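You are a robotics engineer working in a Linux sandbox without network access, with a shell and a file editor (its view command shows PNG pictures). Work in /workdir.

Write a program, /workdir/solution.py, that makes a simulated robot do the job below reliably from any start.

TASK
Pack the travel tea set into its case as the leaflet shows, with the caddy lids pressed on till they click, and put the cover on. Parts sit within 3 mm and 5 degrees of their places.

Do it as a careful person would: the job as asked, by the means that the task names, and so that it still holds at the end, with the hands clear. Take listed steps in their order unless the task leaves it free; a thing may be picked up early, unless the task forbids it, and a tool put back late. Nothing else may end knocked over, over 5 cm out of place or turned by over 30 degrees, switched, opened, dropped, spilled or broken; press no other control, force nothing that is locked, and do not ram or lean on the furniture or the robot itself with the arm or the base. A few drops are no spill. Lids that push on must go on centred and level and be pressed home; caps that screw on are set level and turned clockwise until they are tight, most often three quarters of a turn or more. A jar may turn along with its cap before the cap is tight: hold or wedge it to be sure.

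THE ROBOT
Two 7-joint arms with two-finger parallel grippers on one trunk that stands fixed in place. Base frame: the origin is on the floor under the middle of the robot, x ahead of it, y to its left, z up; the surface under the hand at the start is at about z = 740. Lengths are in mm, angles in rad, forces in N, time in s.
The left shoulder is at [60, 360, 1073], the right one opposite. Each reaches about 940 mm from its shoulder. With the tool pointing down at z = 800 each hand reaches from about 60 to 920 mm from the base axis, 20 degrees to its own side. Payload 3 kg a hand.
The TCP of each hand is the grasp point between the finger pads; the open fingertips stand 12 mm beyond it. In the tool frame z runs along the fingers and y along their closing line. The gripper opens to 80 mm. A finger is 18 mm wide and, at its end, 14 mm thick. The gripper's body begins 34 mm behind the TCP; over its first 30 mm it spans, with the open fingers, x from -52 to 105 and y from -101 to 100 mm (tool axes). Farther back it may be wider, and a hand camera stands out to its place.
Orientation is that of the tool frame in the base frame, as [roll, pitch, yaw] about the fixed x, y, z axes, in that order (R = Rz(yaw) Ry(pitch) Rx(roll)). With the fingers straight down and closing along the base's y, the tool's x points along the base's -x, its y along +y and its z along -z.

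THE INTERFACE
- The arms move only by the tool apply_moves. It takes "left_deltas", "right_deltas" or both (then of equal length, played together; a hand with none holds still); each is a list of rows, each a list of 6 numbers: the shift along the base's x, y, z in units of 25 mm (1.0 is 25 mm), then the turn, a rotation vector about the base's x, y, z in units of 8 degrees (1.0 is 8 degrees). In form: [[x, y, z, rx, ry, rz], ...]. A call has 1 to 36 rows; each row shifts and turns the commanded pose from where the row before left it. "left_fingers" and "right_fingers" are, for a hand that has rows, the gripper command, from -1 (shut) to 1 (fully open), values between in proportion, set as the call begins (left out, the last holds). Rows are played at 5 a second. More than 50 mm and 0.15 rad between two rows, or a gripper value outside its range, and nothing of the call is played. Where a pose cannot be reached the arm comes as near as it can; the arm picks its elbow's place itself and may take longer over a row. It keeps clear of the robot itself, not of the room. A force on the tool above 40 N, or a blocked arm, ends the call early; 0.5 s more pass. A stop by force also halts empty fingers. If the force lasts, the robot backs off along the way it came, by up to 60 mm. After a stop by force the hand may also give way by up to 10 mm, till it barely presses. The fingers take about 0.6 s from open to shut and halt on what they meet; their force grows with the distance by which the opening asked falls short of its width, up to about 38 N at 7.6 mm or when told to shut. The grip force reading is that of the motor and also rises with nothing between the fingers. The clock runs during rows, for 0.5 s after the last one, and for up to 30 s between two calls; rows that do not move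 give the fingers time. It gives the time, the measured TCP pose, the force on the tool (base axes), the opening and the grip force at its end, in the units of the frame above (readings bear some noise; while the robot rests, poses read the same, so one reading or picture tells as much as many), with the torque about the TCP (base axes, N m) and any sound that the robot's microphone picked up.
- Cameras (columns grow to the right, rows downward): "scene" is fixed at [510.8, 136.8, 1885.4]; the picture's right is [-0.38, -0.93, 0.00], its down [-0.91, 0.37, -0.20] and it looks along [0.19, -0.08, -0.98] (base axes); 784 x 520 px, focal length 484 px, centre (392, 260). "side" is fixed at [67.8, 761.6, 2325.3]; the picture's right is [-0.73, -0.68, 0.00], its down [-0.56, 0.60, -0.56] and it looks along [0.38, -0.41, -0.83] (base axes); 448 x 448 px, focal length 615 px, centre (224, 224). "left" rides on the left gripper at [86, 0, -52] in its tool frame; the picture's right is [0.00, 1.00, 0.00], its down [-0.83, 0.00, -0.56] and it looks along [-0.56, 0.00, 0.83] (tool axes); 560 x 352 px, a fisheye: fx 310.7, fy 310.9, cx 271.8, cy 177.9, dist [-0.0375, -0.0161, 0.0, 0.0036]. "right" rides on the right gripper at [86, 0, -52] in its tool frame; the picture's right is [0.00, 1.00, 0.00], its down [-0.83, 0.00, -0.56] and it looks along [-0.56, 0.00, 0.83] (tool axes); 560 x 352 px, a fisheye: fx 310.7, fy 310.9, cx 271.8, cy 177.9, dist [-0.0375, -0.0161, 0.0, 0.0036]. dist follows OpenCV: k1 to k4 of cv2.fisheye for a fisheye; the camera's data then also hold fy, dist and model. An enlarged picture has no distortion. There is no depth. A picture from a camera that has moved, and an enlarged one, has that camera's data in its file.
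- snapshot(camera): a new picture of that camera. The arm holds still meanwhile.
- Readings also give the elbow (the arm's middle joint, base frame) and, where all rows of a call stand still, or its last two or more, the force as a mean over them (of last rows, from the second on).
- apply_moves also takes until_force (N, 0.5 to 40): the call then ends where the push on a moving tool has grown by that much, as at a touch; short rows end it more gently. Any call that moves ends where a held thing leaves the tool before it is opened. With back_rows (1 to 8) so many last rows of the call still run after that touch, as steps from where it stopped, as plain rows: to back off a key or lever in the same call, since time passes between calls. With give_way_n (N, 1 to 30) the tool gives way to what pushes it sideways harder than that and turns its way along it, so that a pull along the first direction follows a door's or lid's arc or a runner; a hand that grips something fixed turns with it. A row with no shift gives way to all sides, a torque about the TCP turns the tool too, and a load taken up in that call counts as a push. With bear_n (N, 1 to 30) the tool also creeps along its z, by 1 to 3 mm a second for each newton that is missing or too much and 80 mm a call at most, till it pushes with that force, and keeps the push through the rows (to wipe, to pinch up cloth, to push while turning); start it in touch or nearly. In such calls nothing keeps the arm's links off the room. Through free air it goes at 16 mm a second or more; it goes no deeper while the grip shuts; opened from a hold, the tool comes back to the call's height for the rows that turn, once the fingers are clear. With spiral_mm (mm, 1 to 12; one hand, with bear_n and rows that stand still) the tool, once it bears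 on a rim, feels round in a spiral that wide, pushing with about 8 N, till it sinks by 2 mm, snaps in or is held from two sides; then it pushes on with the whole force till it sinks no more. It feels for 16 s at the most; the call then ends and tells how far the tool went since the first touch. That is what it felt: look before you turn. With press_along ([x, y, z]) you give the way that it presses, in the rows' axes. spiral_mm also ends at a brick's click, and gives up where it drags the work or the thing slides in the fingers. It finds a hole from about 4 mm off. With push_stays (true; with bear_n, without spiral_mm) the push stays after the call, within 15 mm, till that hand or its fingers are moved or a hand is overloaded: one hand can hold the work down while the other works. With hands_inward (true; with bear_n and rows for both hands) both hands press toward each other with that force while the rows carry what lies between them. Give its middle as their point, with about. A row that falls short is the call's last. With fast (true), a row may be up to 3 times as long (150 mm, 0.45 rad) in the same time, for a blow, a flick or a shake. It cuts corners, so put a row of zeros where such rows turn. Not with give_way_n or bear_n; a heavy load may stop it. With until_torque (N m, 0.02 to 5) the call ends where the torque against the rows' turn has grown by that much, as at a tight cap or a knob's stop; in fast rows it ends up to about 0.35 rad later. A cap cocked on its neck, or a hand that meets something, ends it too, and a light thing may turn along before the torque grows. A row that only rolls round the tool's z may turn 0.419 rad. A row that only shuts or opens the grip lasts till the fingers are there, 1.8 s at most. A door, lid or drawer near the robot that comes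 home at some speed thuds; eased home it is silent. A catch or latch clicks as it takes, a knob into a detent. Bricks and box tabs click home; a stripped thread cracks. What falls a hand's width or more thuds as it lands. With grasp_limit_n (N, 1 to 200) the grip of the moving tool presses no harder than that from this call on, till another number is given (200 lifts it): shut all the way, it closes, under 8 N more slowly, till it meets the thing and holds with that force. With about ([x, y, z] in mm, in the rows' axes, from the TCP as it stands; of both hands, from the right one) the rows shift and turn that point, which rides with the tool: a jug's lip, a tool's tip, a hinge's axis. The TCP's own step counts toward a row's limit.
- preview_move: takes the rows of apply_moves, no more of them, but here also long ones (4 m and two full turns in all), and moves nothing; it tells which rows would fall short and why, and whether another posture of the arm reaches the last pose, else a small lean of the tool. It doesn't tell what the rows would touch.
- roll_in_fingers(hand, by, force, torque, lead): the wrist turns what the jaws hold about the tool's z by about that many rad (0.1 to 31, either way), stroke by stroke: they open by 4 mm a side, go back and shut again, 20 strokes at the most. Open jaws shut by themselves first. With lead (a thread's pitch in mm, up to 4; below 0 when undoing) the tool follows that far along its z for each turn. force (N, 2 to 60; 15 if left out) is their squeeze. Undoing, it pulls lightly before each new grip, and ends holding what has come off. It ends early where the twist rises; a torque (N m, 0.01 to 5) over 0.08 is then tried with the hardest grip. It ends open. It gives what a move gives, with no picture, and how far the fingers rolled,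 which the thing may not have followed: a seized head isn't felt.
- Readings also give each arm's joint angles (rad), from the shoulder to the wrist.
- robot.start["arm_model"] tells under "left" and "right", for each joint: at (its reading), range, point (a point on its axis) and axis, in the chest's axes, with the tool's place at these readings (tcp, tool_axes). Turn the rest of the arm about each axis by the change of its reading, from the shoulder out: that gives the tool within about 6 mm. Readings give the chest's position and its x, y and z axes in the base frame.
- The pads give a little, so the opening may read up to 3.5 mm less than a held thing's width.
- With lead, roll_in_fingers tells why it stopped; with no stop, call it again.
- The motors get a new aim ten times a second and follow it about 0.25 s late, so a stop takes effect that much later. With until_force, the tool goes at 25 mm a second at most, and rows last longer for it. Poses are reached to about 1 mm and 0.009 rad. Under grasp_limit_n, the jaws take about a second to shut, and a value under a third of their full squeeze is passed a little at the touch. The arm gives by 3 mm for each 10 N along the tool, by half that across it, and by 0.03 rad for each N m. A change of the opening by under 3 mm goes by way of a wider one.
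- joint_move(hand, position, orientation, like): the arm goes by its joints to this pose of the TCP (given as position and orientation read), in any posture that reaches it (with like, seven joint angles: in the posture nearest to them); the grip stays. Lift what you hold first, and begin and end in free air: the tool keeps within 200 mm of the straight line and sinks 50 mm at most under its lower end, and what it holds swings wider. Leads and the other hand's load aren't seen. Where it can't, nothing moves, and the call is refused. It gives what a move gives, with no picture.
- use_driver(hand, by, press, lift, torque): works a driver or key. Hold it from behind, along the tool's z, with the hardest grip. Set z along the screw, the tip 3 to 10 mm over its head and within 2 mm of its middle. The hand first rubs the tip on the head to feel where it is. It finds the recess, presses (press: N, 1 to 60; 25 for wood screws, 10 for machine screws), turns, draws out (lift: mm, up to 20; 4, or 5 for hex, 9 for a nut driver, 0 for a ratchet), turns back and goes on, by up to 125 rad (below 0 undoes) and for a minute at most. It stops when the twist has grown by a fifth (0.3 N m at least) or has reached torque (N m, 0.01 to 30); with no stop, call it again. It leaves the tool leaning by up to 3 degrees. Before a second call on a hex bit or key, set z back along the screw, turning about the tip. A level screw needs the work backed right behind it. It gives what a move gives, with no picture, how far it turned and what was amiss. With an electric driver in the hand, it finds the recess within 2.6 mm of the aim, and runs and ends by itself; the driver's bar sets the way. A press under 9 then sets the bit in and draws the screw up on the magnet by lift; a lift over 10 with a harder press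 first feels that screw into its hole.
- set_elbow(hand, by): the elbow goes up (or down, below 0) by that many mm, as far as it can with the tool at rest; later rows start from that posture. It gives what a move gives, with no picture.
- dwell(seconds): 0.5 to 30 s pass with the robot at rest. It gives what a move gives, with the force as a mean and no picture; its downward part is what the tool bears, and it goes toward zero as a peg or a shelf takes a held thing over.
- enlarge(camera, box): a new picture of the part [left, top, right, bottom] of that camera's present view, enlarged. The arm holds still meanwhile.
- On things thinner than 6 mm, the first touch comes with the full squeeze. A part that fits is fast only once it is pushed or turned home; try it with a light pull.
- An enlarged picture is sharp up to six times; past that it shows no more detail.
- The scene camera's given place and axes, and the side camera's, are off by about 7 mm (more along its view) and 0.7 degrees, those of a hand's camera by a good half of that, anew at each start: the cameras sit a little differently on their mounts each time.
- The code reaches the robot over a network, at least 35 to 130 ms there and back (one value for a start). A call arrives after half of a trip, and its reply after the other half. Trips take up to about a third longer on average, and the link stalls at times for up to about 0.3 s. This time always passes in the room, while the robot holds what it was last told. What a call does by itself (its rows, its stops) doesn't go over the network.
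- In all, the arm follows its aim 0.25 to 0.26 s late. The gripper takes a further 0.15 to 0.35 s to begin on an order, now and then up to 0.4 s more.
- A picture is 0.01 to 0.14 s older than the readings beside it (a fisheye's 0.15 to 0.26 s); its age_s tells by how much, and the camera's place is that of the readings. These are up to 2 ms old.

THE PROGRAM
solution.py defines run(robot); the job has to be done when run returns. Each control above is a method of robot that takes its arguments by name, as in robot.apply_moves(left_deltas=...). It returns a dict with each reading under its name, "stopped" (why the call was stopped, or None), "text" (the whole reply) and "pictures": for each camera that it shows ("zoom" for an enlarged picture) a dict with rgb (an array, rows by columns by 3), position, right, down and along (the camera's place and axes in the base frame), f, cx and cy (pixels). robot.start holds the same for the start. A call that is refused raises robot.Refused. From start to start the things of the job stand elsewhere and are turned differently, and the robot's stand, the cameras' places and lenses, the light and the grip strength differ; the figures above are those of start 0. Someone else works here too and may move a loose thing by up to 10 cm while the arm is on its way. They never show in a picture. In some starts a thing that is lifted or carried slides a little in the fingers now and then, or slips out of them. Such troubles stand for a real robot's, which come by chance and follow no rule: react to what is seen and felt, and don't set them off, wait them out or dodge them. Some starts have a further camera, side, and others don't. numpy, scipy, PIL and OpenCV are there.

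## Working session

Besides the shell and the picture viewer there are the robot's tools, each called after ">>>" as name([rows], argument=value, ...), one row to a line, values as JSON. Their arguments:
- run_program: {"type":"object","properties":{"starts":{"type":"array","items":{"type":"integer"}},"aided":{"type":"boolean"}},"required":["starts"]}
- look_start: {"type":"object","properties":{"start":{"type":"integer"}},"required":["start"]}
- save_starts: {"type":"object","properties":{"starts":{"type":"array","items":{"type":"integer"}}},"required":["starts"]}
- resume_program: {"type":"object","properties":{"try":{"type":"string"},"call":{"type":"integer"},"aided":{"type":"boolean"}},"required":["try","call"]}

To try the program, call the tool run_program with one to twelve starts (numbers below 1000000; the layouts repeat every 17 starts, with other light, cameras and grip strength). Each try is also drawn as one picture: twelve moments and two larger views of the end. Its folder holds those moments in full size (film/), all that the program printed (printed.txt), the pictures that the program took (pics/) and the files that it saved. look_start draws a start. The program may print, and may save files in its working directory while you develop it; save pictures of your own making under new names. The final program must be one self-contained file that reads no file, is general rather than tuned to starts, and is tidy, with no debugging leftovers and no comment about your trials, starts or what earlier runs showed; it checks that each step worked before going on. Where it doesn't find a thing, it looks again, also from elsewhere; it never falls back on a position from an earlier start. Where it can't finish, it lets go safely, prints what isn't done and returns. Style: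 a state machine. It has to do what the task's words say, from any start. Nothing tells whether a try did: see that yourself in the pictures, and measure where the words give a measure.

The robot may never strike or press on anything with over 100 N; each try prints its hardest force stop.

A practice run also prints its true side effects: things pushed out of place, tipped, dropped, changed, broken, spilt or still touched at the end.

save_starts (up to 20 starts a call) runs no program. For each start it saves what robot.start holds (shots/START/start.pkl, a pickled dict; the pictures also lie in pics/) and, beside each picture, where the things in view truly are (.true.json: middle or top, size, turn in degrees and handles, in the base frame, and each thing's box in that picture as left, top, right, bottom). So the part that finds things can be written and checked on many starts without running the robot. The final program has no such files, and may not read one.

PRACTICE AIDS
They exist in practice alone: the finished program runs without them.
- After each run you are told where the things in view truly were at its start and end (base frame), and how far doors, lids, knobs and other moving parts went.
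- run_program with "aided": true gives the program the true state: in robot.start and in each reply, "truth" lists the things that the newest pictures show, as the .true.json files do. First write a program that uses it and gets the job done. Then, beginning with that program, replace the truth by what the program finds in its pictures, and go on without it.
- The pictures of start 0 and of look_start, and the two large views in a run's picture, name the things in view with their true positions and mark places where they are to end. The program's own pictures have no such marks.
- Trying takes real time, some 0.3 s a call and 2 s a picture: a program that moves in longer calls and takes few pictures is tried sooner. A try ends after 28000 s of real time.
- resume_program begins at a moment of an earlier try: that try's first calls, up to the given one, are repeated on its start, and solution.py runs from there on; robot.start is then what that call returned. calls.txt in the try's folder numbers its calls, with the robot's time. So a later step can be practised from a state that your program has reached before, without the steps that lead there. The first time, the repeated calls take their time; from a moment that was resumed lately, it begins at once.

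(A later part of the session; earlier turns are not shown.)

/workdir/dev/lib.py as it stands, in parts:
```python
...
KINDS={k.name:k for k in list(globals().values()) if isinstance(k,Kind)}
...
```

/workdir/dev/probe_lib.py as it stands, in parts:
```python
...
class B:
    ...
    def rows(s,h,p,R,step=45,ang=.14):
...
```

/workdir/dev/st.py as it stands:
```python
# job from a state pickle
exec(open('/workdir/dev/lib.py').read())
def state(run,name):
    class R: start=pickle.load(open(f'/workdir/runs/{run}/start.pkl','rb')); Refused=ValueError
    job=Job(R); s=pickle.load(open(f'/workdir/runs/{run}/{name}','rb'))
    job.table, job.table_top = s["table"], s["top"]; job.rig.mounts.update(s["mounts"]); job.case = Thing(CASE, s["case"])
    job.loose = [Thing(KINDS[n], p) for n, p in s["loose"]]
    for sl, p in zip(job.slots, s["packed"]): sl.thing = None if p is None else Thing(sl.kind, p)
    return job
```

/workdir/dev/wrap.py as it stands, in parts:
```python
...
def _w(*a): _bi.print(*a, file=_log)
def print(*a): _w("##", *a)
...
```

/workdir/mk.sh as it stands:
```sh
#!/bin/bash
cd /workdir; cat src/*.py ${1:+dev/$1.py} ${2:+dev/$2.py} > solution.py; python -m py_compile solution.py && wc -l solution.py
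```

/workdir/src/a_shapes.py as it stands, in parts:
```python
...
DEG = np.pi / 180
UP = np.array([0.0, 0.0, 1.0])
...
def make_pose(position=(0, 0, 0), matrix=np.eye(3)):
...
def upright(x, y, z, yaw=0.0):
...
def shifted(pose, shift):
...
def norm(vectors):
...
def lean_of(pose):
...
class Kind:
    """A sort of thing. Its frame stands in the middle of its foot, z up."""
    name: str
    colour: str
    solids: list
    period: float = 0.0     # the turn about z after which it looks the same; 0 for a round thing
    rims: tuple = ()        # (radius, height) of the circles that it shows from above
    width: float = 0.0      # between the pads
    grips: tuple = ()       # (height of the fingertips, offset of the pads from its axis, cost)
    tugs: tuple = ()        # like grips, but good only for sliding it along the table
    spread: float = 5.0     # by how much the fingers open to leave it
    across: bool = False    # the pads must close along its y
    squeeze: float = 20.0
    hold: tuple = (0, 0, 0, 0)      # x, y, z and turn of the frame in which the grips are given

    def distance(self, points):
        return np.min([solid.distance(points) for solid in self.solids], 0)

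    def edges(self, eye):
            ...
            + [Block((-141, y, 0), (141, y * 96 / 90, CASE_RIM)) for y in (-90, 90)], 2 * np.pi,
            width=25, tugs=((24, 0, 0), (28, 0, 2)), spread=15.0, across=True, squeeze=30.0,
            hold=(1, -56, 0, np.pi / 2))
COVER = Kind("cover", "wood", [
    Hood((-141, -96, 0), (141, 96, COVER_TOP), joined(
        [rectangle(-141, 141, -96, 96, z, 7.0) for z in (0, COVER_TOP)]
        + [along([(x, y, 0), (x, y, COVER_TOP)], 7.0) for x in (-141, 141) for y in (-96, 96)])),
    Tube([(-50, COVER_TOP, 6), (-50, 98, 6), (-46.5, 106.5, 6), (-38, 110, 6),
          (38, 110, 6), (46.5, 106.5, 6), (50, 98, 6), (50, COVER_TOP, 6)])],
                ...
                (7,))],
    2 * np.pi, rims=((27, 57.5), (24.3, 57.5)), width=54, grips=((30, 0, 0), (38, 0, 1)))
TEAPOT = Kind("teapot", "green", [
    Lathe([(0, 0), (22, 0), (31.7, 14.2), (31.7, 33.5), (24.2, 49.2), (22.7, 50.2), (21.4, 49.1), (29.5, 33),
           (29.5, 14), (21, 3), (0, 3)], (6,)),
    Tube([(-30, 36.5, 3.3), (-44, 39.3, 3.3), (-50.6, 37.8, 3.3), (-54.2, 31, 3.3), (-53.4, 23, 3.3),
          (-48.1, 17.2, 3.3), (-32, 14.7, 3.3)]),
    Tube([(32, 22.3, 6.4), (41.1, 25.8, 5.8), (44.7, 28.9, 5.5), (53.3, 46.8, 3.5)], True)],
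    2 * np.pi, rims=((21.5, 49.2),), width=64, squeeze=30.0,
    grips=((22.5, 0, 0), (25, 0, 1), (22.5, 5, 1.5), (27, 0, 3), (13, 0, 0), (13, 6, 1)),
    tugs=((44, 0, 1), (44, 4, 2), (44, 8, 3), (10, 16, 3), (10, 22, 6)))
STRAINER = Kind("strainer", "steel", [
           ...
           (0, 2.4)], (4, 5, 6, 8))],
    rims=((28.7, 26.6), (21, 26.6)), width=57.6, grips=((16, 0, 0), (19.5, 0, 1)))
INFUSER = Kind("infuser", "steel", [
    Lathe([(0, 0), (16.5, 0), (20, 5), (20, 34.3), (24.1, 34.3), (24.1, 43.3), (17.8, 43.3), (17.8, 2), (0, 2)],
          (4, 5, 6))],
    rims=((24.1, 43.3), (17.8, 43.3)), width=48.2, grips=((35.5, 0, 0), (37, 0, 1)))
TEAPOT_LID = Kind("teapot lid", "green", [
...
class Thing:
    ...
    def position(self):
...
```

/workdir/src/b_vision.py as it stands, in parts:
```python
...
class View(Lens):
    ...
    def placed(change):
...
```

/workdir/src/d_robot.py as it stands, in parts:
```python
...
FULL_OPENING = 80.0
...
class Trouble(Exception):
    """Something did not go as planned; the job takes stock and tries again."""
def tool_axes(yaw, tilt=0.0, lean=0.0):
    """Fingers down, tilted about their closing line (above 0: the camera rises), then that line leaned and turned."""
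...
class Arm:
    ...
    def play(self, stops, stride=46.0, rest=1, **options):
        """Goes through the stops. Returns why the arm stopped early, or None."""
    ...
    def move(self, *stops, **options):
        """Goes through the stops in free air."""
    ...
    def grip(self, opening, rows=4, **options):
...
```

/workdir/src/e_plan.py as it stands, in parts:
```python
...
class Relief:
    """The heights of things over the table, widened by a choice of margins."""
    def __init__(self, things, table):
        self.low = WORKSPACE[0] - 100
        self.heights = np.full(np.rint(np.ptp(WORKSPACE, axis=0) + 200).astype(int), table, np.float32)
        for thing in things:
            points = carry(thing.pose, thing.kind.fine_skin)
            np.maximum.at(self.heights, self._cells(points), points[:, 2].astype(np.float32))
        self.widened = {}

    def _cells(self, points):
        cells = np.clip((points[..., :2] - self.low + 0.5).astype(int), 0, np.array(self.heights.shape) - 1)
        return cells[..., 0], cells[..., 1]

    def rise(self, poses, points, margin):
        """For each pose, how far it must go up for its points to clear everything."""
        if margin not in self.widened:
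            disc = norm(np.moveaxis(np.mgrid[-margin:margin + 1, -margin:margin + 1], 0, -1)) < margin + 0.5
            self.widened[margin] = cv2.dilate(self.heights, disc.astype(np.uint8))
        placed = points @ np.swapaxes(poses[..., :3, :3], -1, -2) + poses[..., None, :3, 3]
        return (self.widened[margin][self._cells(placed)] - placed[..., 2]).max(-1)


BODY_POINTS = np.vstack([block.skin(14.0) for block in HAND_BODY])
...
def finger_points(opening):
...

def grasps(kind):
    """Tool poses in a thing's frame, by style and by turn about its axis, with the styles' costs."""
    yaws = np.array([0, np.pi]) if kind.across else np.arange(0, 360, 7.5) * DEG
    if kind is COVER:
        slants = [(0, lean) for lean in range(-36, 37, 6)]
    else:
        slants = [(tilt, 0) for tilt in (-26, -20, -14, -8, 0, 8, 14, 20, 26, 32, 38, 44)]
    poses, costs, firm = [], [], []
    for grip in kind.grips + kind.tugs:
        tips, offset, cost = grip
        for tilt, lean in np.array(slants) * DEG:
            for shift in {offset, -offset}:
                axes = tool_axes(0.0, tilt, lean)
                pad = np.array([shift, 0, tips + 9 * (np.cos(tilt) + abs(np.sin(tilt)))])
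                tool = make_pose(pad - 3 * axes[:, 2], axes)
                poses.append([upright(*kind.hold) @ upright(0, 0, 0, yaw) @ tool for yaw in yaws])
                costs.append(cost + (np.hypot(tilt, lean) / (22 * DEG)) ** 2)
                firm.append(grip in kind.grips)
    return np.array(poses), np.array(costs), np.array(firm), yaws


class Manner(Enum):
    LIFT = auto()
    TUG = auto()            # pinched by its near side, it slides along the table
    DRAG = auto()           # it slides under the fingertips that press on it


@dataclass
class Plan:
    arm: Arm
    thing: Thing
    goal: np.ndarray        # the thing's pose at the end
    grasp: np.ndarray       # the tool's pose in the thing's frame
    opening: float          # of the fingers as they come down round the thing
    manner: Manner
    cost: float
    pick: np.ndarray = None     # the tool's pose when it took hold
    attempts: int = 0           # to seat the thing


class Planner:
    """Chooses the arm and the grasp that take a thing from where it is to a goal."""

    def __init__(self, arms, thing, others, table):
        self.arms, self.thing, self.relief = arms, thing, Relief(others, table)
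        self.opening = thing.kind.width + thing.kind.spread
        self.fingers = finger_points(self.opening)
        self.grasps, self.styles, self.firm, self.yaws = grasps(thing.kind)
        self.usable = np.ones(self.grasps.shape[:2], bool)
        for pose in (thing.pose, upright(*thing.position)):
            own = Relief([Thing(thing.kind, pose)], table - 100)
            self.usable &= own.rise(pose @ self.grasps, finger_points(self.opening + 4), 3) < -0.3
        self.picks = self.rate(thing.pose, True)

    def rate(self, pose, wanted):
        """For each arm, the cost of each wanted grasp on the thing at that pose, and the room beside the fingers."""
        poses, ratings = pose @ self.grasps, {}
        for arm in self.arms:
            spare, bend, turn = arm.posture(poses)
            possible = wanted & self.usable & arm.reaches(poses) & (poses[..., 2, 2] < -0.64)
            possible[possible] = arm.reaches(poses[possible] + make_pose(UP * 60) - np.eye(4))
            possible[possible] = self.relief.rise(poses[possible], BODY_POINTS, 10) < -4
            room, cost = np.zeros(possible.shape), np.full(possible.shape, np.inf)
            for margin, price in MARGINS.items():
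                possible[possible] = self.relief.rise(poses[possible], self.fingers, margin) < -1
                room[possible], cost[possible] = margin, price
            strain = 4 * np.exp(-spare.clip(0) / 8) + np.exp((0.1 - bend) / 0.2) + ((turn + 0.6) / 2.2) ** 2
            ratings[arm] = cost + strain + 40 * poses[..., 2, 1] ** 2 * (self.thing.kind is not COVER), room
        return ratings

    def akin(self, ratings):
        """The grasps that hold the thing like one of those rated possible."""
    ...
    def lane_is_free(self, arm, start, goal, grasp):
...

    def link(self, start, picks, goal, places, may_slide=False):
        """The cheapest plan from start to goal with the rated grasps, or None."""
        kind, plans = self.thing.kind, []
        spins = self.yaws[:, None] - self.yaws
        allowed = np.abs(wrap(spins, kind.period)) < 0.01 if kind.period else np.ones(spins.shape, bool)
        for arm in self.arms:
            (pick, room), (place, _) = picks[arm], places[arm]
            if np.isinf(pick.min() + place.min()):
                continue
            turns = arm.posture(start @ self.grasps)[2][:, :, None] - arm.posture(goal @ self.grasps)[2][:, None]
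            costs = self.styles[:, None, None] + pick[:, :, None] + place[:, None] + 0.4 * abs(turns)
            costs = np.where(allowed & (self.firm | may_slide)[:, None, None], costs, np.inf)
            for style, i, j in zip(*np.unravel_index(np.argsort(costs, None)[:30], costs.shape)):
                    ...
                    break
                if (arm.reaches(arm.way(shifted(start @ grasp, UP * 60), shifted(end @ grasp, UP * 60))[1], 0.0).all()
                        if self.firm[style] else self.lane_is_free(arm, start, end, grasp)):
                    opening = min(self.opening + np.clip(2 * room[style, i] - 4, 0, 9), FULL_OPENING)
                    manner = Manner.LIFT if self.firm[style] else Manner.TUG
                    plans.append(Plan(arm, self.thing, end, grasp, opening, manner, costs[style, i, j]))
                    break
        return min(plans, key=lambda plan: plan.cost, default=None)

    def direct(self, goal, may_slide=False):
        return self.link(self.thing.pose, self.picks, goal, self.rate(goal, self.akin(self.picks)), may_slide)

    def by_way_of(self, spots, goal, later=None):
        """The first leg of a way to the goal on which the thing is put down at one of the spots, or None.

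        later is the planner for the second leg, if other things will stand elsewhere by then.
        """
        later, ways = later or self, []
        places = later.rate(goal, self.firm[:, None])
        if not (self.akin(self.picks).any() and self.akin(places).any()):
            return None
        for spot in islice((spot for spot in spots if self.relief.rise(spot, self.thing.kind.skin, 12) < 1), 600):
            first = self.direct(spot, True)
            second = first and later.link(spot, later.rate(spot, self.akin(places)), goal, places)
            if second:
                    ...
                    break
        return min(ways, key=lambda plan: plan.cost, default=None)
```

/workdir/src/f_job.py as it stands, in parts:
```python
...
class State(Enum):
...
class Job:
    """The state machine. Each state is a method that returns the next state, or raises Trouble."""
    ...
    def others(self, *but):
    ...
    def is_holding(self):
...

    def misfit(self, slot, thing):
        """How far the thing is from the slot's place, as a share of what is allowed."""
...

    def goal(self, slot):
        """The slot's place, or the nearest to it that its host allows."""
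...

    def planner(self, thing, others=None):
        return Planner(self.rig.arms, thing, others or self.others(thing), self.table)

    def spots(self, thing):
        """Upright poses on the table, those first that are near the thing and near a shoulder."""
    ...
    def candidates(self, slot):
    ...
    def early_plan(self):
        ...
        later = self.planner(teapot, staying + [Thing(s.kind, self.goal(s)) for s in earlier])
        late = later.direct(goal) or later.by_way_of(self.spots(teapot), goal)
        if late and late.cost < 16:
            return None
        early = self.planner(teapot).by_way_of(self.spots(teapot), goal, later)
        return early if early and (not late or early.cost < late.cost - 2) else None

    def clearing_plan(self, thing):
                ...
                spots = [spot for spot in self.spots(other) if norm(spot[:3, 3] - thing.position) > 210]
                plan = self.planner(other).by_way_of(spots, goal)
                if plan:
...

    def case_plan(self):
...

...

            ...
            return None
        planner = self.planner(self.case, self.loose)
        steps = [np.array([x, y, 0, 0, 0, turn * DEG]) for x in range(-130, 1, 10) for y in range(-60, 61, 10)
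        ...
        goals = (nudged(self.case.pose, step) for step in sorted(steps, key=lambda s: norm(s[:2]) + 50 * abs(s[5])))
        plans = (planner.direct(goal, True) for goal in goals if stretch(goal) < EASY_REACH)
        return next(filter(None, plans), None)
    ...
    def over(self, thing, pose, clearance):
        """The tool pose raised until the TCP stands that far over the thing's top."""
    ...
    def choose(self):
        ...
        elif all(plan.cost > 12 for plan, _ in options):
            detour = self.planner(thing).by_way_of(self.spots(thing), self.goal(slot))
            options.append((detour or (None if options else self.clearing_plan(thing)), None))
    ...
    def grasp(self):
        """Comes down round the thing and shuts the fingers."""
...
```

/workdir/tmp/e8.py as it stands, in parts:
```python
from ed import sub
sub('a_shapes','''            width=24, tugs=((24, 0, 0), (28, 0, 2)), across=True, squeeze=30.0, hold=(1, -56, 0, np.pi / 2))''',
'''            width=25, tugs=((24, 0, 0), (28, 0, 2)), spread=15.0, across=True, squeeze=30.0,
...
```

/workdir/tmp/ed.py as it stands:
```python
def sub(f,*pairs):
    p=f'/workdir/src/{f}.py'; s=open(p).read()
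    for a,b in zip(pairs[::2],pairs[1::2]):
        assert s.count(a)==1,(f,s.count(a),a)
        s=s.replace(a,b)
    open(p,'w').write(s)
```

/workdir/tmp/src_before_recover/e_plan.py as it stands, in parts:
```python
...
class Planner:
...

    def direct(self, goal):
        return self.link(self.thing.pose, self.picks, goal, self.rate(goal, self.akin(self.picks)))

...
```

```bash
cd /workdir && python - <<'E'
exec(open('dev/st.py').read())
import cProfile,pstats
print(len(BODY_POINTS),len(finger_points(60)),{k:(len(v.skin),len(v.fine_skin)) for k,v in KINDS.items()})
job=state('018_start17','s321_survey.pkl')
t=next(t for t in job.loose if t.kind is TEAPOT); t.pose=upright(942.6,-305.4,740.3,-50*DEG)
p=cProfile.Profile(); p.runcall(job.choose); pstats.Stats(p).sort_stats('cumtime').print_stats(16)
E
```

```text
1304 1068 {'case': (2914, 164012), 'cover': (1261, 82702), 'scoop': (1189, 8342), 'cup': (865, 5790), 'blue caddy': (944, 7058), 'red caddy': (944, 7058), 'caddy lid': (597, 4324), 'pitcher': (1769, 13801), 'teapot': (1990, 15625), 'strainer': (914, 7217), 'infuser': (1078, 8884), 'teapot lid': (592, 3716)}
         952989 function calls (952881 primitive calls) in 19.178 seconds

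   Ordered by: cumulative time
   List reduced from 266 to 16 due to restriction <16>

   ncalls  tottime  percall  cumtime  percall filename:lineno(function)
        1    0.002    0.002   19.178   19.178 <string>:1585(choose)
     2556    6.906    0.003   13.028    0.005 <string>:1053(rise)
        2    0.000    0.000   11.217    5.609 <string>:1388(planner)
        2    0.010    0.005   11.217    5.609 <string>:1117(__init__)
        1    0.002    0.002    7.829    7.829 <string>:1183(by_way_of)
     2594    2.556    0.001    5.817    0.002 <string>:1049(_cells)
      161    0.317    0.002    5.652    0.035 <string>:1128(rate)
       80    0.002    0.000    5.499    0.069 <string>:1180(direct)
     1351    1.306    0.001    3.406    0.003 <string>:851(posture)
      158    0.642    0.004    2.636    0.017 <string>:1156(link)
     9955    2.413    0.000    2.413    0.000 {method 'astype' of 'numpy.ndarray' objects}
      739    0.020    0.000    1.299    0.002 <string>:867(reaches)
    14312    1.199    0.000    1.199    0.000 {method 'reduce' of 'numpy.ufunc' objects}
     4268    0.006    0.000    0.965    0.000 {method 'clip' of 'numpy.ndarray' objects}
```

```bash
cd /workdir && cp -r src src_018 && cat > tmp/e1.py <<'E'
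from ed import sub
sub('a_shapes',
'''    tugs: tuple = ()        # like grips, but good only for sliding it along the table
''','''    mouth: tuple = ()       # (radius, height) of the opening by which it can be drawn along the table
''',
'width=25, tugs=((24, 0, 0), (28, 0, 2)),','width=25, grips=((24, 0, 0), (28, 0, 2)),',
'''(13, 0, 0), (13, 6, 1)),
    tugs=((44, 0, 1), (44, 4, 2), (44, 8, 3), (10, 16, 3), (10, 22, 6)))''','''(13, 0, 0), (13, 6, 1)), mouth=(21.4, 49.1))''',
'width=54, grips=((30, 0, 0), (38, 0, 1)))','width=54, grips=((30, 0, 0), (38, 0, 1)), mouth=(24.0, 57.5))',
'width=57.6, grips=((16, 0, 0), (19.5, 0, 1)))','width=57.6, grips=((16, 0, 0), (19.5, 0, 1)), mouth=(21.0, 26.6))',
'width=48.2, grips=((35.5, 0, 0), (37, 0, 1)))','width=48.2, grips=((35.5, 0, 0), (37, 0, 1)), mouth=(17.8, 43.3))',
)
sub('e_plan',
'''            np.maximum.at(self.heights, self._cells(points), points[:, 2].astype(np.float32))
        self.widened = {}

    def _cells(self, points):
        cells = np.clip((points[..., :2] - self.low + 0.5).astype(int), 0, np.array(self.heights.shape) - 1)
        return cells[..., 0], cells[..., 1]
''','''            cells = np.clip((points[:, :2] - self.low + 0.5).astype(int), 0, np.array(self.heights.shape) - 1)
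            np.maximum.at(self.heights, tuple(cells.T), points[:, 2].astype(np.float32))
        self.widened = {}
''',
'''        placed = points @ np.swapaxes(poses[..., :3, :3], -1, -2) + poses[..., None, :3, 3]
        return (self.widened[margin][self._cells(placed)] - placed[..., 2]).max(-1)
''','''        rows = (make_pose((*-self.low, 0)) @ poses).reshape(-1, 4, 4)[:, :3].swapaxes(0, 1).astype(np.float32)
        columns, rises = np.c_[points, np.ones(len(points))].T.astype(np.float32), np.zeros(rows.shape[1])
        for first in range(0, len(rises), 64):
            x, y, z = rows[:, first:first + 64] @ columns
            under = cv2.remap(self.widened[margin], y, x, cv2.INTER_NEAREST, borderMode=cv2.BORDER_REPLICATE)
            rises[first:first + 64] = (under - z).max(1)
        return rises.reshape(poses.shape[:-2])
''')
s=open('/workdir/src/e_plan.py').read()
s=s[:s.index('def grasps(kind)')]+'''class Manner(Enum):
    LIFT = auto()
    TUG = auto()            # pinched, it slides along the table
    HOOK = auto()           # it slides along the table with the fingers spread in its mouth
    DRAG = auto()           # it slides under the fingertips that press on it


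def grasps(thing, manner):
    """Tool poses in the thing's frame, by style and by turn about its axis, with the styles' costs."""
    kind, grips = thing.kind, thing.kind.grips
    yaws = np.array([0, np.pi]) if kind.across else np.arange(0, 360, 7.5) * DEG
    slants = [(tilt, 0) for tilt in (-26, -20, -14, -8, 0, 8, 14, 20, 26, 32, 38, 44)]
    if kind is COVER:
        slants = [(0, lean) for lean in range(-36, 37, 6)]
    elif manner is Manner.HOOK:
        radius, height = kind.mouth
        room = np.sqrt(radius ** 2 - 14.5 ** 2) - 8.5
        grips = [(height - 7, share * room, 2 + 2 * share) for share in (0, 0.5, 1)]
        slants = [(tilt, 0) for tilt in (26, 32, 38, 44, 49)]
    poses, costs = [], []
    for tips, offset, cost in grips:
        for tilt, lean in np.array(slants) * DEG:
            for shift in {offset, -offset}:
                axes = tool_axes(0.0, tilt, lean)
                pad = np.array([shift, 0, tips + 9 * (abs(np.cos(tilt)) + abs(np.sin(tilt)))])
                tool = make_pose(pad - 3 * axes[:, 2], axes)
                poses.append([upright(*kind.hold) @ upright(0, 0, 0, yaw) @ tool for yaw in yaws])
                costs.append(cost + (np.hypot(tilt, lean) / (22 * DEG)) ** 2)
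    return np.array(poses), np.array(costs), yaws


@dataclass
class Plan:
    arm: Arm
    thing: Thing
    goal: np.ndarray        # the thing's pose at the end
    grasp: np.ndarray       # the tool's pose in the thing's frame
    opening: float          # of the fingers as they come down
    manner: Manner
    cost: float
    pick: np.ndarray = None     # the tool's pose when it took hold
    attempts: int = 0           # to seat the thing


class Planner:
    """Chooses the arm and the grasp that take a thing from where it is to a goal."""

    def __init__(self, arms, thing, others, table, manner=Manner.LIFT):
        self.arms, self.thing, self.relief, self.manner = arms, thing, Relief(others, table), manner
        self.opening = 0.0 if manner is Manner.HOOK else thing.kind.width + thing.kind.spread
        self.fingers = finger_points(self.opening)
        self.grasps, self.styles, self.yaws = grasps(thing, manner)
        self.usable = np.ones(self.grasps.shape[:2], bool)
        for pose in () if manner is Manner.HOOK else (thing.pose, upright(*thing.position)):
            own = Relief([Thing(thing.kind, pose)], table - 100)
            self.usable &= own.rise(pose @ self.grasps, finger_points(self.opening + 4), 3) < -0.3
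        self.picks = self.rate(thing.pose, True)

'''+s[s.index('    def rate(self'):]
open('/workdir/src/e_plan.py','w').write(s)
sub('e_plan',
'def link(self, start, picks, goal, places, may_slide=False):','def link(self, start, picks, goal, places):',
'costs = np.where(allowed & (self.firm | may_slide)[:, None, None], costs, np.inf)','costs = np.where(allowed, costs, np.inf)',
'''                        if self.firm[style] else self.lane_is_free(arm, start, end, grasp)):
                    opening = min(self.opening + np.clip(2 * room[style, i] - 4, 0, 9), FULL_OPENING)
                    manner = Manner.LIFT if self.firm[style] else Manner.TUG
                    plans.append(Plan(arm, self.thing, end, grasp, opening, manner, costs[style, i, j]))
''','''                        if self.manner is Manner.LIFT else self.lane_is_free(arm, start, end, grasp)):
                    wider = 0 if self.manner is Manner.HOOK else np.clip(2 * room[style, i] - 4, 0, 9)
                    opening = min(self.opening + wider, FULL_OPENING)
                    plans.append(Plan(arm, self.thing, end, grasp, opening, self.manner, costs[style, i, j]))
''',
'''    def direct(self, goal, may_slide=False):
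        return self.link(self.thing.pose, self.picks, goal, self.rate(goal, self.akin(self.picks)), may_slide)''',
'''    def direct(self, goal):
        return self.link(self.thing.pose, self.picks, goal, self.rate(goal, self.akin(self.picks)))''',
'''    def by_way_of(self, spots, goal, later=None):
        """The first leg of a way to the goal on which the thing is put down at one of the spots, or None.

        later is the planner for the second leg, if other things will stand elsewhere by then.
        """
        later, ways = later or self, []
        places = later.rate(goal, self.firm[:, None])
        if not (self.akin(self.picks).any() and self.akin(places).any()):''',
'''    def by_way_of(self, spots, goal, later):
        """The first leg of a way to the goal on which the thing is put down at one of the spots, or None.

        later is the planner for the second leg.
        """
        places, ways = later.rate(goal, True), []
        if not (self.akin(self.picks).any() and later.akin(places).any()):''',
'first = self.direct(spot, True)','first = self.direct(spot)',
'later.rate(spot, self.akin(places))','later.rate(spot, later.akin(places))',
'''        return min(plans, key=lambda plan: plan.cost, default=None)''','''        return cheapest(plans)''',
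'''        return min(ways, key=lambda plan: plan.cost, default=None)''','''        return cheapest(ways)''',
'''class Planner:''','''def cheapest(plans):
    return min(filter(None, plans), key=lambda plan: plan.cost, default=None)


class Planner:''')
sub('f_job',
'''    def planner(self, thing, others=None):
        return Planner(self.rig.arms, thing, others or self.others(thing), self.table)
''','''    def planner(self, thing, others=None, manner=Manner.LIFT):
        return Planner(self.rig.arms, thing, others or self.others(thing), self.table, manner)

    def detour(self, thing, spots, goal, later):
        """A move of the thing to one of the spots, from where the later planner takes it to the goal."""
        lift = self.planner(thing).by_way_of(spots, goal, later)
        if lift and lift.cost < 12 or not thing.kind.mouth or not self.stands_on_table(thing):
            return lift
        return cheapest([lift, self.planner(thing, manner=Manner.HOOK).by_way_of(spots, goal, later)])
''',
'''    def misfit(self, slot, thing):''','''    def stands_on_table(self, thing):
        return lean_of(thing.pose) < 5 * DEG and thing.position[2] < self.table + 4

    def misfit(self, slot, thing):''',
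'late = later.direct(goal) or later.by_way_of(self.spots(teapot), goal)','late = later.direct(goal) or later.by_way_of(self.spots(teapot), goal, later)',
'early = self.planner(teapot).by_way_of(self.spots(teapot), goal, later)','early = self.detour(teapot, self.spots(teapot), goal, later)',
'plan = self.planner(other).by_way_of(spots, goal)','plan = self.detour(other, spots, goal, self.planner(other))',
'planner = self.planner(self.case, self.loose)','planner = self.planner(self.case, self.loose, Manner.TUG)',
'planner.direct(goal, True)','planner.direct(goal)',
'detour = self.planner(thing).by_way_of(self.spots(thing), self.goal(slot))','detour = self.detour(thing, self.spots(thing), self.goal(slot), self.planner(thing))',
)
E
cd tmp && python e1.py && cd .. && (python dev/t5.py 0 1 2 3 4 5 6 7 8 > tmp/a.txt 2>&1 & python dev/t5.py 9 10 11 12 13 14 15 16 > tmp/b.txt 2>&1; wait; cat tmp/a.txt tmp/b.txt)
```

```text
0 20s [12] teapot r c12.7  t38 by[-86. -32.] -50; teapot r c4.9  t-20
1 7s teapot r c6.7  t32
2 21s [7] teapot r c11.6 HOOK[-0. -2. 57.] t38 by[-54. -76.] -50; teapot r c2.7  t-20
3 23s [12] teapot r c13.2 HOOK[-3. -4. 57.] t38 by[-70. -45.] -50; teapot r c2.5  t-20
4 14s [12] teapot r c7.8  t-26 by[-62. -26.] 0; teapot r c3.7  t-20
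5 9s [7] teapot r c13.2 HOOK[-1. -5. 57.] t38 by[-65. -29.] -50; teapot r c2.6  t-14
6 9s [7] teapot r c7.7  t26 by[-26.  -4.] -25; teapot r c1.9  t-14
7 10s [12] teapot r c8.1  t-26 by[-62. -58.] 0; teapot r c3.2  t-20
8 5s teapot r c6.9  t32
9 8s teapot r c9.9  t26
10 12s [12] teapot r c6.4  t-26 by[-62. -22.] 0; teapot r c3.0  t-20
11 11s [7] teapot r c13.4 HOOK[ 0. -2. 57.] t38 by[-38. -60.] -25; teapot r c3.3  t-20
12 14s [12] teapot r c8.5  t38 by[-81. -31.] -50; teapot r c1.5  t-14
13 7s teapot r c5.9  t32
14 14s [12] teapot r c12.8 HOOK[ 0. -2. 57.] t38 by[-34.  -1.] -25; teapot r c3.6  t-20
15 14s [12] teapot r c10.7  t38 by[-75. -19.] -50; teapot r c4.2  t-20
16 12s [12] teapot r c10.4  t32 by[-70. -23.] -50; teapot r c4.7  t-20
```

```bash
cd /workdir && cat > tmp/e2.py <<'E'
from ed import sub
sub('f_job',
'''        """Opens the fingers a little and draws them straight up."""
        arm, thing = self.arm, self.plan.thing
        arm.grip(max(arm.width, thing.kind.width) + thing.kind.spread)
        self.held = None
        arm.move(self.over(thing, arm.pose, 45), stride=20.0, rest=2)
''','''        """Frees the fingers and draws them straight up."""
        arm, thing = self.arm, self.plan.thing
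        arm.grip(0.0 if self.plan.manner is Manner.HOOK else max(arm.width, thing.kind.width) + thing.kind.spread)
        self.held = None
        rise = self.over(thing, arm.pose, 45)[2, 3] - arm.pose[2, 3]
        arm.move(shifted(arm.pose, UP * max(rise, 10)), stride=20.0, rest=2)
''',
'''        arm.grip(0.0, 6, grasp_limit_n=thing.kind.squeeze)
        if not (-6 if plan.manner is Manner.LIFT else -16) < arm.width - thing.kind.width < 3.5:
            raise Trouble(f"the fingers closed to {arm.width:.0f} mm on the {thing.kind.name}")
        self.held = thing
''','''        self.held = thing
        if plan.manner is Manner.HOOK:
            arm.grip(2 * np.sqrt(thing.kind.mouth[0] ** 2 - 7 ** 2) - 26, 6)
            return State.TUG
        arm.grip(0.0, 6, grasp_limit_n=thing.kind.squeeze)
        if not self.is_holding():
            raise Trouble(f"the fingers closed to {arm.width:.0f} mm on the {thing.kind.name}")
''',
'''        stopped = arm.play([shifted(self.plan.goal, UP) @ self.plan.grasp], 6.0, until_force=12.0)''',
'''        stopped = arm.play([shifted(self.plan.goal, UP / 2) @ self.plan.grasp], 6.0, until_force=12.0)''',
)
E
cd tmp && python e2.py && cd .. && cat > dev/drv6.py <<'E'
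# teapot first, hook forced
def run(robot):
    try:
        job = Job(robot); sl = next(s for s in job.slots if s.kind is TEAPOT); sl.step = 1; job.slots.remove(sl); job.slots.insert(0, sl)
        _ch = Job.choose; n = [0]
        def ch(self):
            if self.slots[0].thing or n[0] > 3: return State.FINISH
            n[0] += 1
            if n[0] < 3:
                t = self.candidates(sl)[0] if n[0] == 1 else next(t for t in self.loose if t.kind is INFUSER)
                P = self.planner(t, manner=Manner.HOOK); self.slot = None
                self.plan = cheapest(islice(filter(None, (P.direct(s) for s in self.spots(t)[:400] if norm(s[:3, 3] - t.position) > 60 and P.relief.rise(s, t.kind.skin, 12) < 1 and s[0, 3] < t.position[0] - 40)), 8))
                if self.plan: _w("  hookplan", t.kind.name, t.position, self.plan.goal[:3, 3], self.plan.grasp[:3, 3]); return State.APPROACH
                _w("## no hook plan", t.kind.name); return State.CHOOSE
            return _ch(self)
        Job.choose = ch
        job.run()
    except Exception:
        _w(_tb.format_exc()); _bi.print(_tb.format_exc()[-700:])
E
./mk.sh wrap drv6
```

```text
1921 solution.py
```

>>> run_program(starts=[19,20,22,28], aided=true)

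```text
start 19: the program ran to its end; ended at 178 s after 67 calls; force stops 0; side effects: none; picture: runs/019_start19/film.png
truly, at the start (base frame, mm): tea case middle [770.0, -52.0, 758.0], turned -88.0 degrees; small teapot middle [939.0, -234.0, 765.0], turned -77.0 degrees; tall infuser middle [904.0, -394.0, 761.0], turned -112.0 degrees; small teapot lid middle [827.0, -248.0, 753.0], turned -79.0 degrees; tea pitcher middle [806.0, -341.0, 769.0], turned -95.0 degrees; shallow strainer middle [823.0, -443.0, 753.0], turned -78.0 degrees; tasting cup middle [640.0, 170.0, 756.0], turned -96.0 degrees; tasting cup middle [677.0, 242.0, 756.0], turned -93.0 degrees; tasting cup middle [675.0, 338.0, 756.0], turned -105.0 degrees; tasting cup middle [761.0, 174.0, 756.0], turned -80.0 degrees; tasting cup middle [765.0, 255.0, 756.0], turned -89.0 degrees; tasting cup middle [753.0, 327.0, 756.0], turned -93.0 degrees; red tea caddy middle [717.0, -264.0, 769.0], turned -105.0 degrees; blue tea caddy middle [717.0, -356.0, 769.0], turned -93.0 degrees; tea scoop middle [705.0, -460.0, 749.0], turned 23.0 degrees; case cover middle [912.0, 264.0, 799.0], turned -89.0 degrees
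truly, at the end (base frame, mm): tea case middle [770.0, -52.0, 758.0], turned -88.0 degrees; small teapot middle [819.0, 15.0, 783.0], turned -89.0 degrees; tall infuser middle [904.0, -394.0, 761.0], turned -112.0 degrees; small teapot lid middle [827.0, -248.0, 753.0], turned -79.0 degrees; tea pitcher middle [806.0, -341.0, 769.0], turned -95.0 degrees; shallow strainer middle [823.0, -443.0, 753.0], turned -78.0 degrees; tasting cup middle [640.0, 170.0, 756.0], turned -96.0 degrees; tasting cup middle [677.0, 242.0, 756.0], turned -93.0 degrees; tasting cup middle [675.0, 338.0, 756.0], turned -105.0 degrees; tasting cup middle [761.0, 174.0, 756.0], turned -80.0 degrees; tasting cup middle [765.0, 255.0, 756.0], turned -89.0 degrees; tasting cup middle [753.0, 327.0, 756.0], turned -93.0 degrees; red tea caddy middle [717.0, -264.0, 769.0], turned -105.0 degrees; blue tea caddy middle [717.0, -356.0, 769.0], turned -93.0 degrees; tea scoop middle [705.0, -460.0, 749.0], turned 23.0 degrees; case cover middle [912.0, 264.0, 799.0], turned -89.0 degrees

start 20: the program ran to its end; ended at 170 s after 68 calls; force stops 0; side effects: none; picture: runs/019_start20/film.png
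truly, at the start (base frame, mm): tea case middle [768.0, -65.0, 758.0], turned -96.0 degrees; small teapot middle [955.0, -315.0, 765.0], turned -55.0 degrees; tall infuser middle [913.0, -472.0, 761.0], turned -73.0 degrees; small teapot lid middle [847.0, -285.0, 753.0], turned -96.0 degrees; tea pitcher middle [809.0, -369.0, 769.0], turned -107.0 degrees; shallow strainer middle [833.0, -465.0, 753.0], turned -88.0 degrees; tasting cup middle [652.0, 139.0, 756.0], turned -110.0 degrees; tasting cup middle [659.0, 250.0, 756.0], turned -91.0 degrees; tasting cup middle [672.0, 333.0, 756.0], turned -104.0 degrees; tasting cup middle [743.0, 160.0, 756.0], turned -85.0 degrees; tasting cup middle [760.0, 237.0, 756.0], turned -87.0 degrees; tasting cup middle [756.0, 328.0, 756.0], turned -110.0 degrees; red tea caddy middle [733.0, -258.0, 769.0], turned -98.0 degrees; blue tea caddy middle [730.0, -345.0, 769.0], turned -90.0 degrees; tea scoop middle [657.0, -444.0, 749.0], turned 19.0 degrees; case cover middle [925.0, 250.0, 799.0], turned -90.0 degrees
truly, at the end (base frame, mm): tea case middle [768.0, -65.0, 758.0], turned -96.0 degrees; small teapot middle [826.0, -4.0, 783.0], turned -96.0 degrees; tall infuser middle [913.0, -472.0, 761.0], turned -73.0 degrees; small teapot lid middle [847.0, -285.0, 753.0], turned -96.0 degrees; tea pitcher middle [809.0, -369.0, 769.0], turned -107.0 degrees; shallow strainer middle [833.0, -465.0, 753.0], turned -88.0 degrees; tasting cup middle [652.0, 139.0, 756.0], turned -110.0 degrees; tasting cup middle [659.0, 250.0, 756.0], turned -91.0 degrees; tasting cup middle [672.0, 333.0, 756.0], turned -104.0 degrees; tasting cup middle [743.0, 160.0, 756.0], turned -85.0 degrees; tasting cup middle [760.0,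 237.0, 756.0], turned -87.0 degrees; tasting cup middle [756.0, 328.0, 756.0], turned -110.0 degrees; red tea caddy middle [733.0, -258.0, 769.0], turned -98.0 degrees; blue tea caddy middle [730.0, -345.0, 769.0], turned -90.0 degrees; tea scoop middle [657.0, -444.0, 749.0], turned 19.0 degrees; case cover middle [925.0, 250.0, 799.0], turned -90.0 degrees

start 22: the program ran to its end; ended at 193 s after 80 calls; force stops 0; side effects: none; picture: runs/019_start22/film.png
truly, at the start (base frame, mm): tea case middle [771.0, -59.0, 758.0], turned -82.0 degrees; small teapot middle [950.0, -256.0, 765.0], turned -72.0 degrees; tall infuser middle [945.0, -415.0, 761.0], turned -71.0 degrees; small teapot lid middle [796.0, -273.0, 753.0], turned -89.0 degrees; tea pitcher middle [833.0, -365.0, 769.0], turned -111.0 degrees; shallow strainer middle [819.0, -460.0, 753.0], turned -61.0 degrees; tasting cup middle [640.0, 171.0, 756.0], turned -98.0 degrees; tasting cup middle [701.0, 247.0, 756.0], turned -87.0 degrees; tasting cup middle [626.0, 365.0, 756.0], turned -83.0 degrees; tasting cup middle [748.0, 167.0, 756.0], turned -106.0 degrees; tasting cup middle [771.0, 246.0, 756.0], turned -90.0 degrees; tasting cup middle [740.0, 346.0, 756.0], turned -65.0 degrees; red tea caddy middle [710.0, -275.0, 769.0], turned -90.0 degrees; blue tea caddy middle [744.0, -362.0, 769.0], turned -106.0 degrees; tea scoop middle [680.0, -469.0, 749.0], turned -21.0 degrees; case cover middle [912.0, 259.0, 799.0], turned -89.0 degrees
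truly, at the end (base frame, mm): tea case middle [771.0, -59.0, 758.0], turned -82.0 degrees; small teapot middle [811.0, 12.0, 783.0], turned -83.0 degrees; tall infuser middle [886.0, -434.0, 761.0], turned -72.0 degrees; small teapot lid middle [796.0, -273.0, 753.0], turned -89.0 degrees; tea pitcher middle [833.0, -365.0, 769.0], turned -111.0 degrees; shallow strainer middle [819.0, -460.0, 753.0], turned -61.0 degrees; tasting cup middle [640.0, 171.0, 756.0], turned -98.0 degrees; tasting cup middle [701.0, 247.0, 756.0], turned -87.0 degrees; tasting cup middle [626.0, 365.0, 756.0], turned -83.0 degrees; tasting cup middle [748.0, 167.0, 756.0], turned -106.0 degrees; tasting cup middle [771.0, 246.0, 756.0], turned -90.0 degrees; tasting cup middle [740.0, 346.0, 756.0], turned -65.0 degrees; red tea caddy middle [710.0, -275.0, 769.0], turned -90.0 degrees; blue tea caddy middle [744.0, -362.0, 769.0], turned -106.0 degrees; tea scoop middle [680.0, -469.0, 749.0], turned -21.0 degrees; case cover middle [912.0, 259.0, 799.0], turned -89.0 degrees

start 28: the program ran to its end; ended at 204 s after 75 calls; force stops 0; side effects: none; picture: runs/019_start28/film.png
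truly, at the start (base frame, mm): tea case middle [763.0, -64.0, 758.0], turned -91.0 degrees; small teapot middle [948.0, -275.0, 765.0], turned -103.0 degrees; tall infuser middle [924.0, -434.0, 761.0], turned -83.0 degrees; small teapot lid middle [850.0, -279.0, 753.0], turned -113.0 degrees; tea pitcher middle [808.0, -368.0, 769.0], turned -115.0 degrees; shallow strainer middle [773.0, -506.0, 753.0], turned -79.0 degrees; tasting cup middle [669.0, 132.0, 756.0], turned -82.0 degrees; tasting cup middle [662.0, 224.0, 756.0], turned -110.0 degrees; tasting cup middle [662.0, 374.0, 756.0], turned -94.0 degrees; tasting cup middle [772.0, 148.0, 756.0], turned -105.0 degrees; tasting cup middle [766.0, 245.0, 756.0], turned -93.0 degrees; tasting cup middle [766.0, 375.0, 756.0], turned -77.0 degrees; red tea caddy middle [730.0, -269.0, 769.0], turned -98.0 degrees; blue tea caddy middle [725.0, -366.0, 769.0], turned -95.0 degrees; tea scoop middle [662.0, -476.0, 749.0], turned 27.0 degrees; case cover middle [925.0, 250.0, 799.0], turned -90.0 degrees
truly, at the end (base frame, mm): tea case middle [763.0, -64.0, 758.0], turned -91.0 degrees; small teapot middle [816.0, 1.0, 783.0], turned -92.0 degrees; tall infuser middle [868.0, -448.0, 761.0], turned -73.0 degrees; small teapot lid middle [850.0, -279.0, 753.0], turned -113.0 degrees; tea pitcher middle [808.0, -368.0, 769.0], turned -115.0 degrees; shallow strainer middle [773.0, -506.0, 753.0], turned -79.0 degrees; tasting cup middle [669.0, 132.0, 756.0], turned -82.0 degrees; tasting cup middle [662.0, 224.0, 756.0], turned -110.0 degrees; tasting cup middle [662.0, 374.0, 756.0], turned -94.0 degrees; tasting cup middle [772.0, 148.0, 756.0], turned -105.0 degrees; tasting cup middle [766.0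, 245.0, 756.0], turned -93.0 degrees; tasting cup middle [766.0, 375.0, 756.0], turned -77.0 degrees; red tea caddy middle [730.0, -269.0, 769.0], turned -98.0 degrees; blue tea caddy middle [725.0, -366.0, 769.0], turned -95.0 degrees; tea scoop middle [662.0, -476.0, 749.0], turned 27.0 degrees; case cover middle [925.0, 250.0, 799.0], turned -90.0 degrees
```

```bash
cd /workdir && for s in 19 20 22 28; do echo == $s; grep -E -A3 "^TUG|hookplan|^##" runs/019_start$s/log.txt | grep -E "^##|hookplan|until_force': 12|^TUG" | cut -c1-200;  grep -B1 "^TUG" runs/019_start$s/log.txt | grep " c" | cut -c1-200; grep -E "verify_(teapot|infuser)" runs/019_start$s/log.txt | cut -c1-160; done
```

```text
== 19
  hookplan teapot [ 938.2 -234.   740.3] [ 885.  -310.   740.3] [-0.5 -1.8 57.1]
TUG 
  c44 t128.8 r n21 d[-53.4 -74.4   0.4] -> [ 884.5 -308.1  797.8] ytl[128.2  38.2   0.2] F[-0.3  0.6 -0.2] w12.1 g0.0 {'until_force': 12.0}  
## no hook plan infuser
## teapot short 0.0
## teapot [1.  0.4 0. ] 0.0 -0.5 0.81
## Not done: scoop, lower cup 1, lower cup 2, lower cup 3, upper cup 1, upper cup 2, upper cup 3, blue caddy, red caddy, lid of the blue caddy, lid of the red caddy, pitcher, strainer, infuser, teapot
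  c43 t123.8 r n6 d[0. 0. 0.] -> [ 937.1 -234.1  797.7] ytl[178.5  37.5   0.1] F[-0.8  0.2 -1.4] w12.0 g0.0 {'right_fingers': -0.6388620272188371}  
  f003_verify_teapot c47 ok=True m0.91 at[ 886.1 -308.9  740.3] yaw-127.70 lean0.0 moved[-0.   0.8  0. ] [-0.  -0.  -0.9] free[ 0.2 -0.   0.3] [-0.  -0.3 -0.1] 
  f008_verify_teapot c66 ok=True m0.81 at[818.9  14.4 758.3] yaw-88.88 lean0.0 moved[ 0.6 -0.9  0. ] [ 0.   0.  -0.5] free[-0.6 -0.3  0.6] [-0.   0.1  0.2] m0.8
== 20
  hookplan teapot [ 954.9 -315.3  740.3] [ 885.  -335.   740.3] [-3.3 -4.3 57.1]
TUG 
  c46 t124.2 r n17 d[-68.  -15.3   1.5] -> [ 882.1 -330.5  798. ] ytl[127.6  38.1   0.2] F[ 0.3 -0.1 -0.5] w11.5 g0.1 {'until_force': 12.0}  
## no hook plan infuser
## teapot short -0.0
## teapot [-0.2  1.1  0. ] 0.0 -0.1 0.85
## Not done: scoop, lower cup 1, lower cup 2, lower cup 3, upper cup 1, upper cup 2, upper cup 3, blue caddy, red caddy, lid of the blue caddy, lid of the red caddy, pitcher, strainer, infuser, teapot
  c45 t120.2 r n6 d[0. 0. 0.] -> [ 949.7 -315.5  796.9] ytl[177.3  38.    0. ] F[-0.5  0.1 -1.2] w10.9 g0.2 {'right_fingers': -0.6388620272188371}  
  f003_verify_teapot c49 ok=True m0.84 at[ 884.6 -335.3  740.3] yaw-103.53 lean0.0 moved[-0.8 -0.5  0. ] [ 0.  -0.   1.4] free[0.1 0.  0.1] [ 0.1 -0.2  0.1] m0.
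  f008_verify_teapot c67 ok=True m0.85 at[826.2  -4.8 758.3] yaw-96.36 lean0.0 moved[1.  0.2 0. ] [ 0.   0.  -0.1] free[-0.1 -0.5  0.4] [-0.1  0.  -0. ] m0.85>0
== 22
  hookplan teapot [ 949.9 -256.8  740.5] [ 885.  -260.   740.5] [-1.4 -5.3 57.1]
TUG 
  c45 t125.8 r n15 d[-63.1  -0.3   0.4] -> [ 882.  -255.6  797.6] ytl[132.8  38.    0. ] F[-0.4  0.7 -0.4] w11.7 g0.0 {'until_force': 12.0}  
  hookplan infuser [ 943.9 -415.6  740.5] [ 885.  -435.   740.5] [-1.6  0.2 51.2]
TUG 
  c57 t145.2 r n15 d[-60.4 -19.4  -0.8] -> [ 883.7 -434.1  792.5] ytl[172.7  31.8  -0. ] F[1.6 1.3 4.1] w5.2 g0.1 {'until_force': 12.0}  
## teapot short -0.1
## teapot [ 1.7 -0.2  0. ] 0.0 -0.9 0.86
## Not done: scoop, lower cup 1, lower cup 2, lower cup 3, upper cup 1, upper cup 2, upper cup 3, blue caddy, red caddy, lid of the blue caddy, lid of the red caddy, pitcher, strainer, infuser, teapot
  c44 t122.1 r n6 d[0. 0. 0.] -> [ 945.  -255.1  797.8] ytl[182.9  38.    0.1] F[ 0.1  0.6 -0.4] w11.4 g0.1 {'right_fingers': -0.6388620272188371}  
  c56 t141.4 r n6 d[0. 0. 0.] -> [ 944.1 -415.6  792.7] ytl[172.7  32.    0.3] F[ 0.2 -0.3  3. ] w5.1 g0.2 {'right_fingers': -0.8317090981808486}  
  f003_verify_teapot c48 ok=True m0.86 at[ 883.7 -261.3  740.5] yaw-120.29 lean0.0 moved[-1.4 -1.2  0. ] [-0. -0.  2.] free[0.3 0.1 0.2] [ 0.1 -0.5 -0.1] m0.86>
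  f005_verify_infuser c60 ok=True m0.85 at[ 885.8 -434.   740.5] yaw0.02 lean0.0 moved[ 0.8 -0.2  0. ] [-0. -0. -0.] free[-5.6  1.1  1.6] [1.5 7.3 0. ] m0.85>0.
  f010_verify_teapot c79 ok=True m0.86 at[811.5  11.7 758.5] yaw-83.18 lean0.0 moved[-0.1 -1.4  0. ] [ 0.   0.  -0.9] free[-0.4 -0.4  0.4] [-0.2  0.3  0. ] m0.8
== 28
  hookplan teapot [ 947.  -274.7  740.2] [ 885.  -335.   740.2] [ 0.2 -1.8 57.1]
TUG 
  c44 t127.8 r n20 d[-62.  -59.2   0.4] -> [ 883.5 -333.4  797.1] ytl[149.6  38.4  -0.2] F[ 0.1  0.6 -0.8] w11.4 g0.0 {'until_force': 12.0}  
  hookplan infuser [ 922.7 -433.2  740.2] [ 785.  -435.   740.2] [-1.3  0.3 51. ]
## approach: the infuser is not where it was
## teapot short -0.2
## teapot [0.3 1.6 0. ] 0.0 0.2 0.85
## Not done: scoop, lower cup 1, lower cup 2, lower cup 3, upper cup 1, upper cup 2, upper cup 3, blue caddy, red caddy, lid of the blue caddy, lid of the red caddy, pitcher, strainer, infuser, teapot
  c43 t123.0 r n6 d[0. 0. 0.] -> [ 945.6 -274.5  797.2] ytl[174.1  38.2  -0.2] F[ 0.3 -0.4 -0.2] w11.4 g0.1 {'right_fingers': -0.6388620272188371}  
  f003_verify_teapot c47 ok=True m0.86 at[ 885.  -334.6  740.2] yaw-127.73 lean0.0 moved[-0.1  0.2  0. ] [-0.  -0.  -0.1] free[ 0.1 -0.1  0.3] [-0.1 -0.1 -0. ] 
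  f010_verify_teapot c74 ok=True m0.85 at[816.   -0.  758.2] yaw-91.40 lean0.0 moved[ 1.6 -0.4  0. ] [0.  0.  0.1] free[-0.4 -0.1  0.2] [-0.   0.4  0. ] m0.85>0
```

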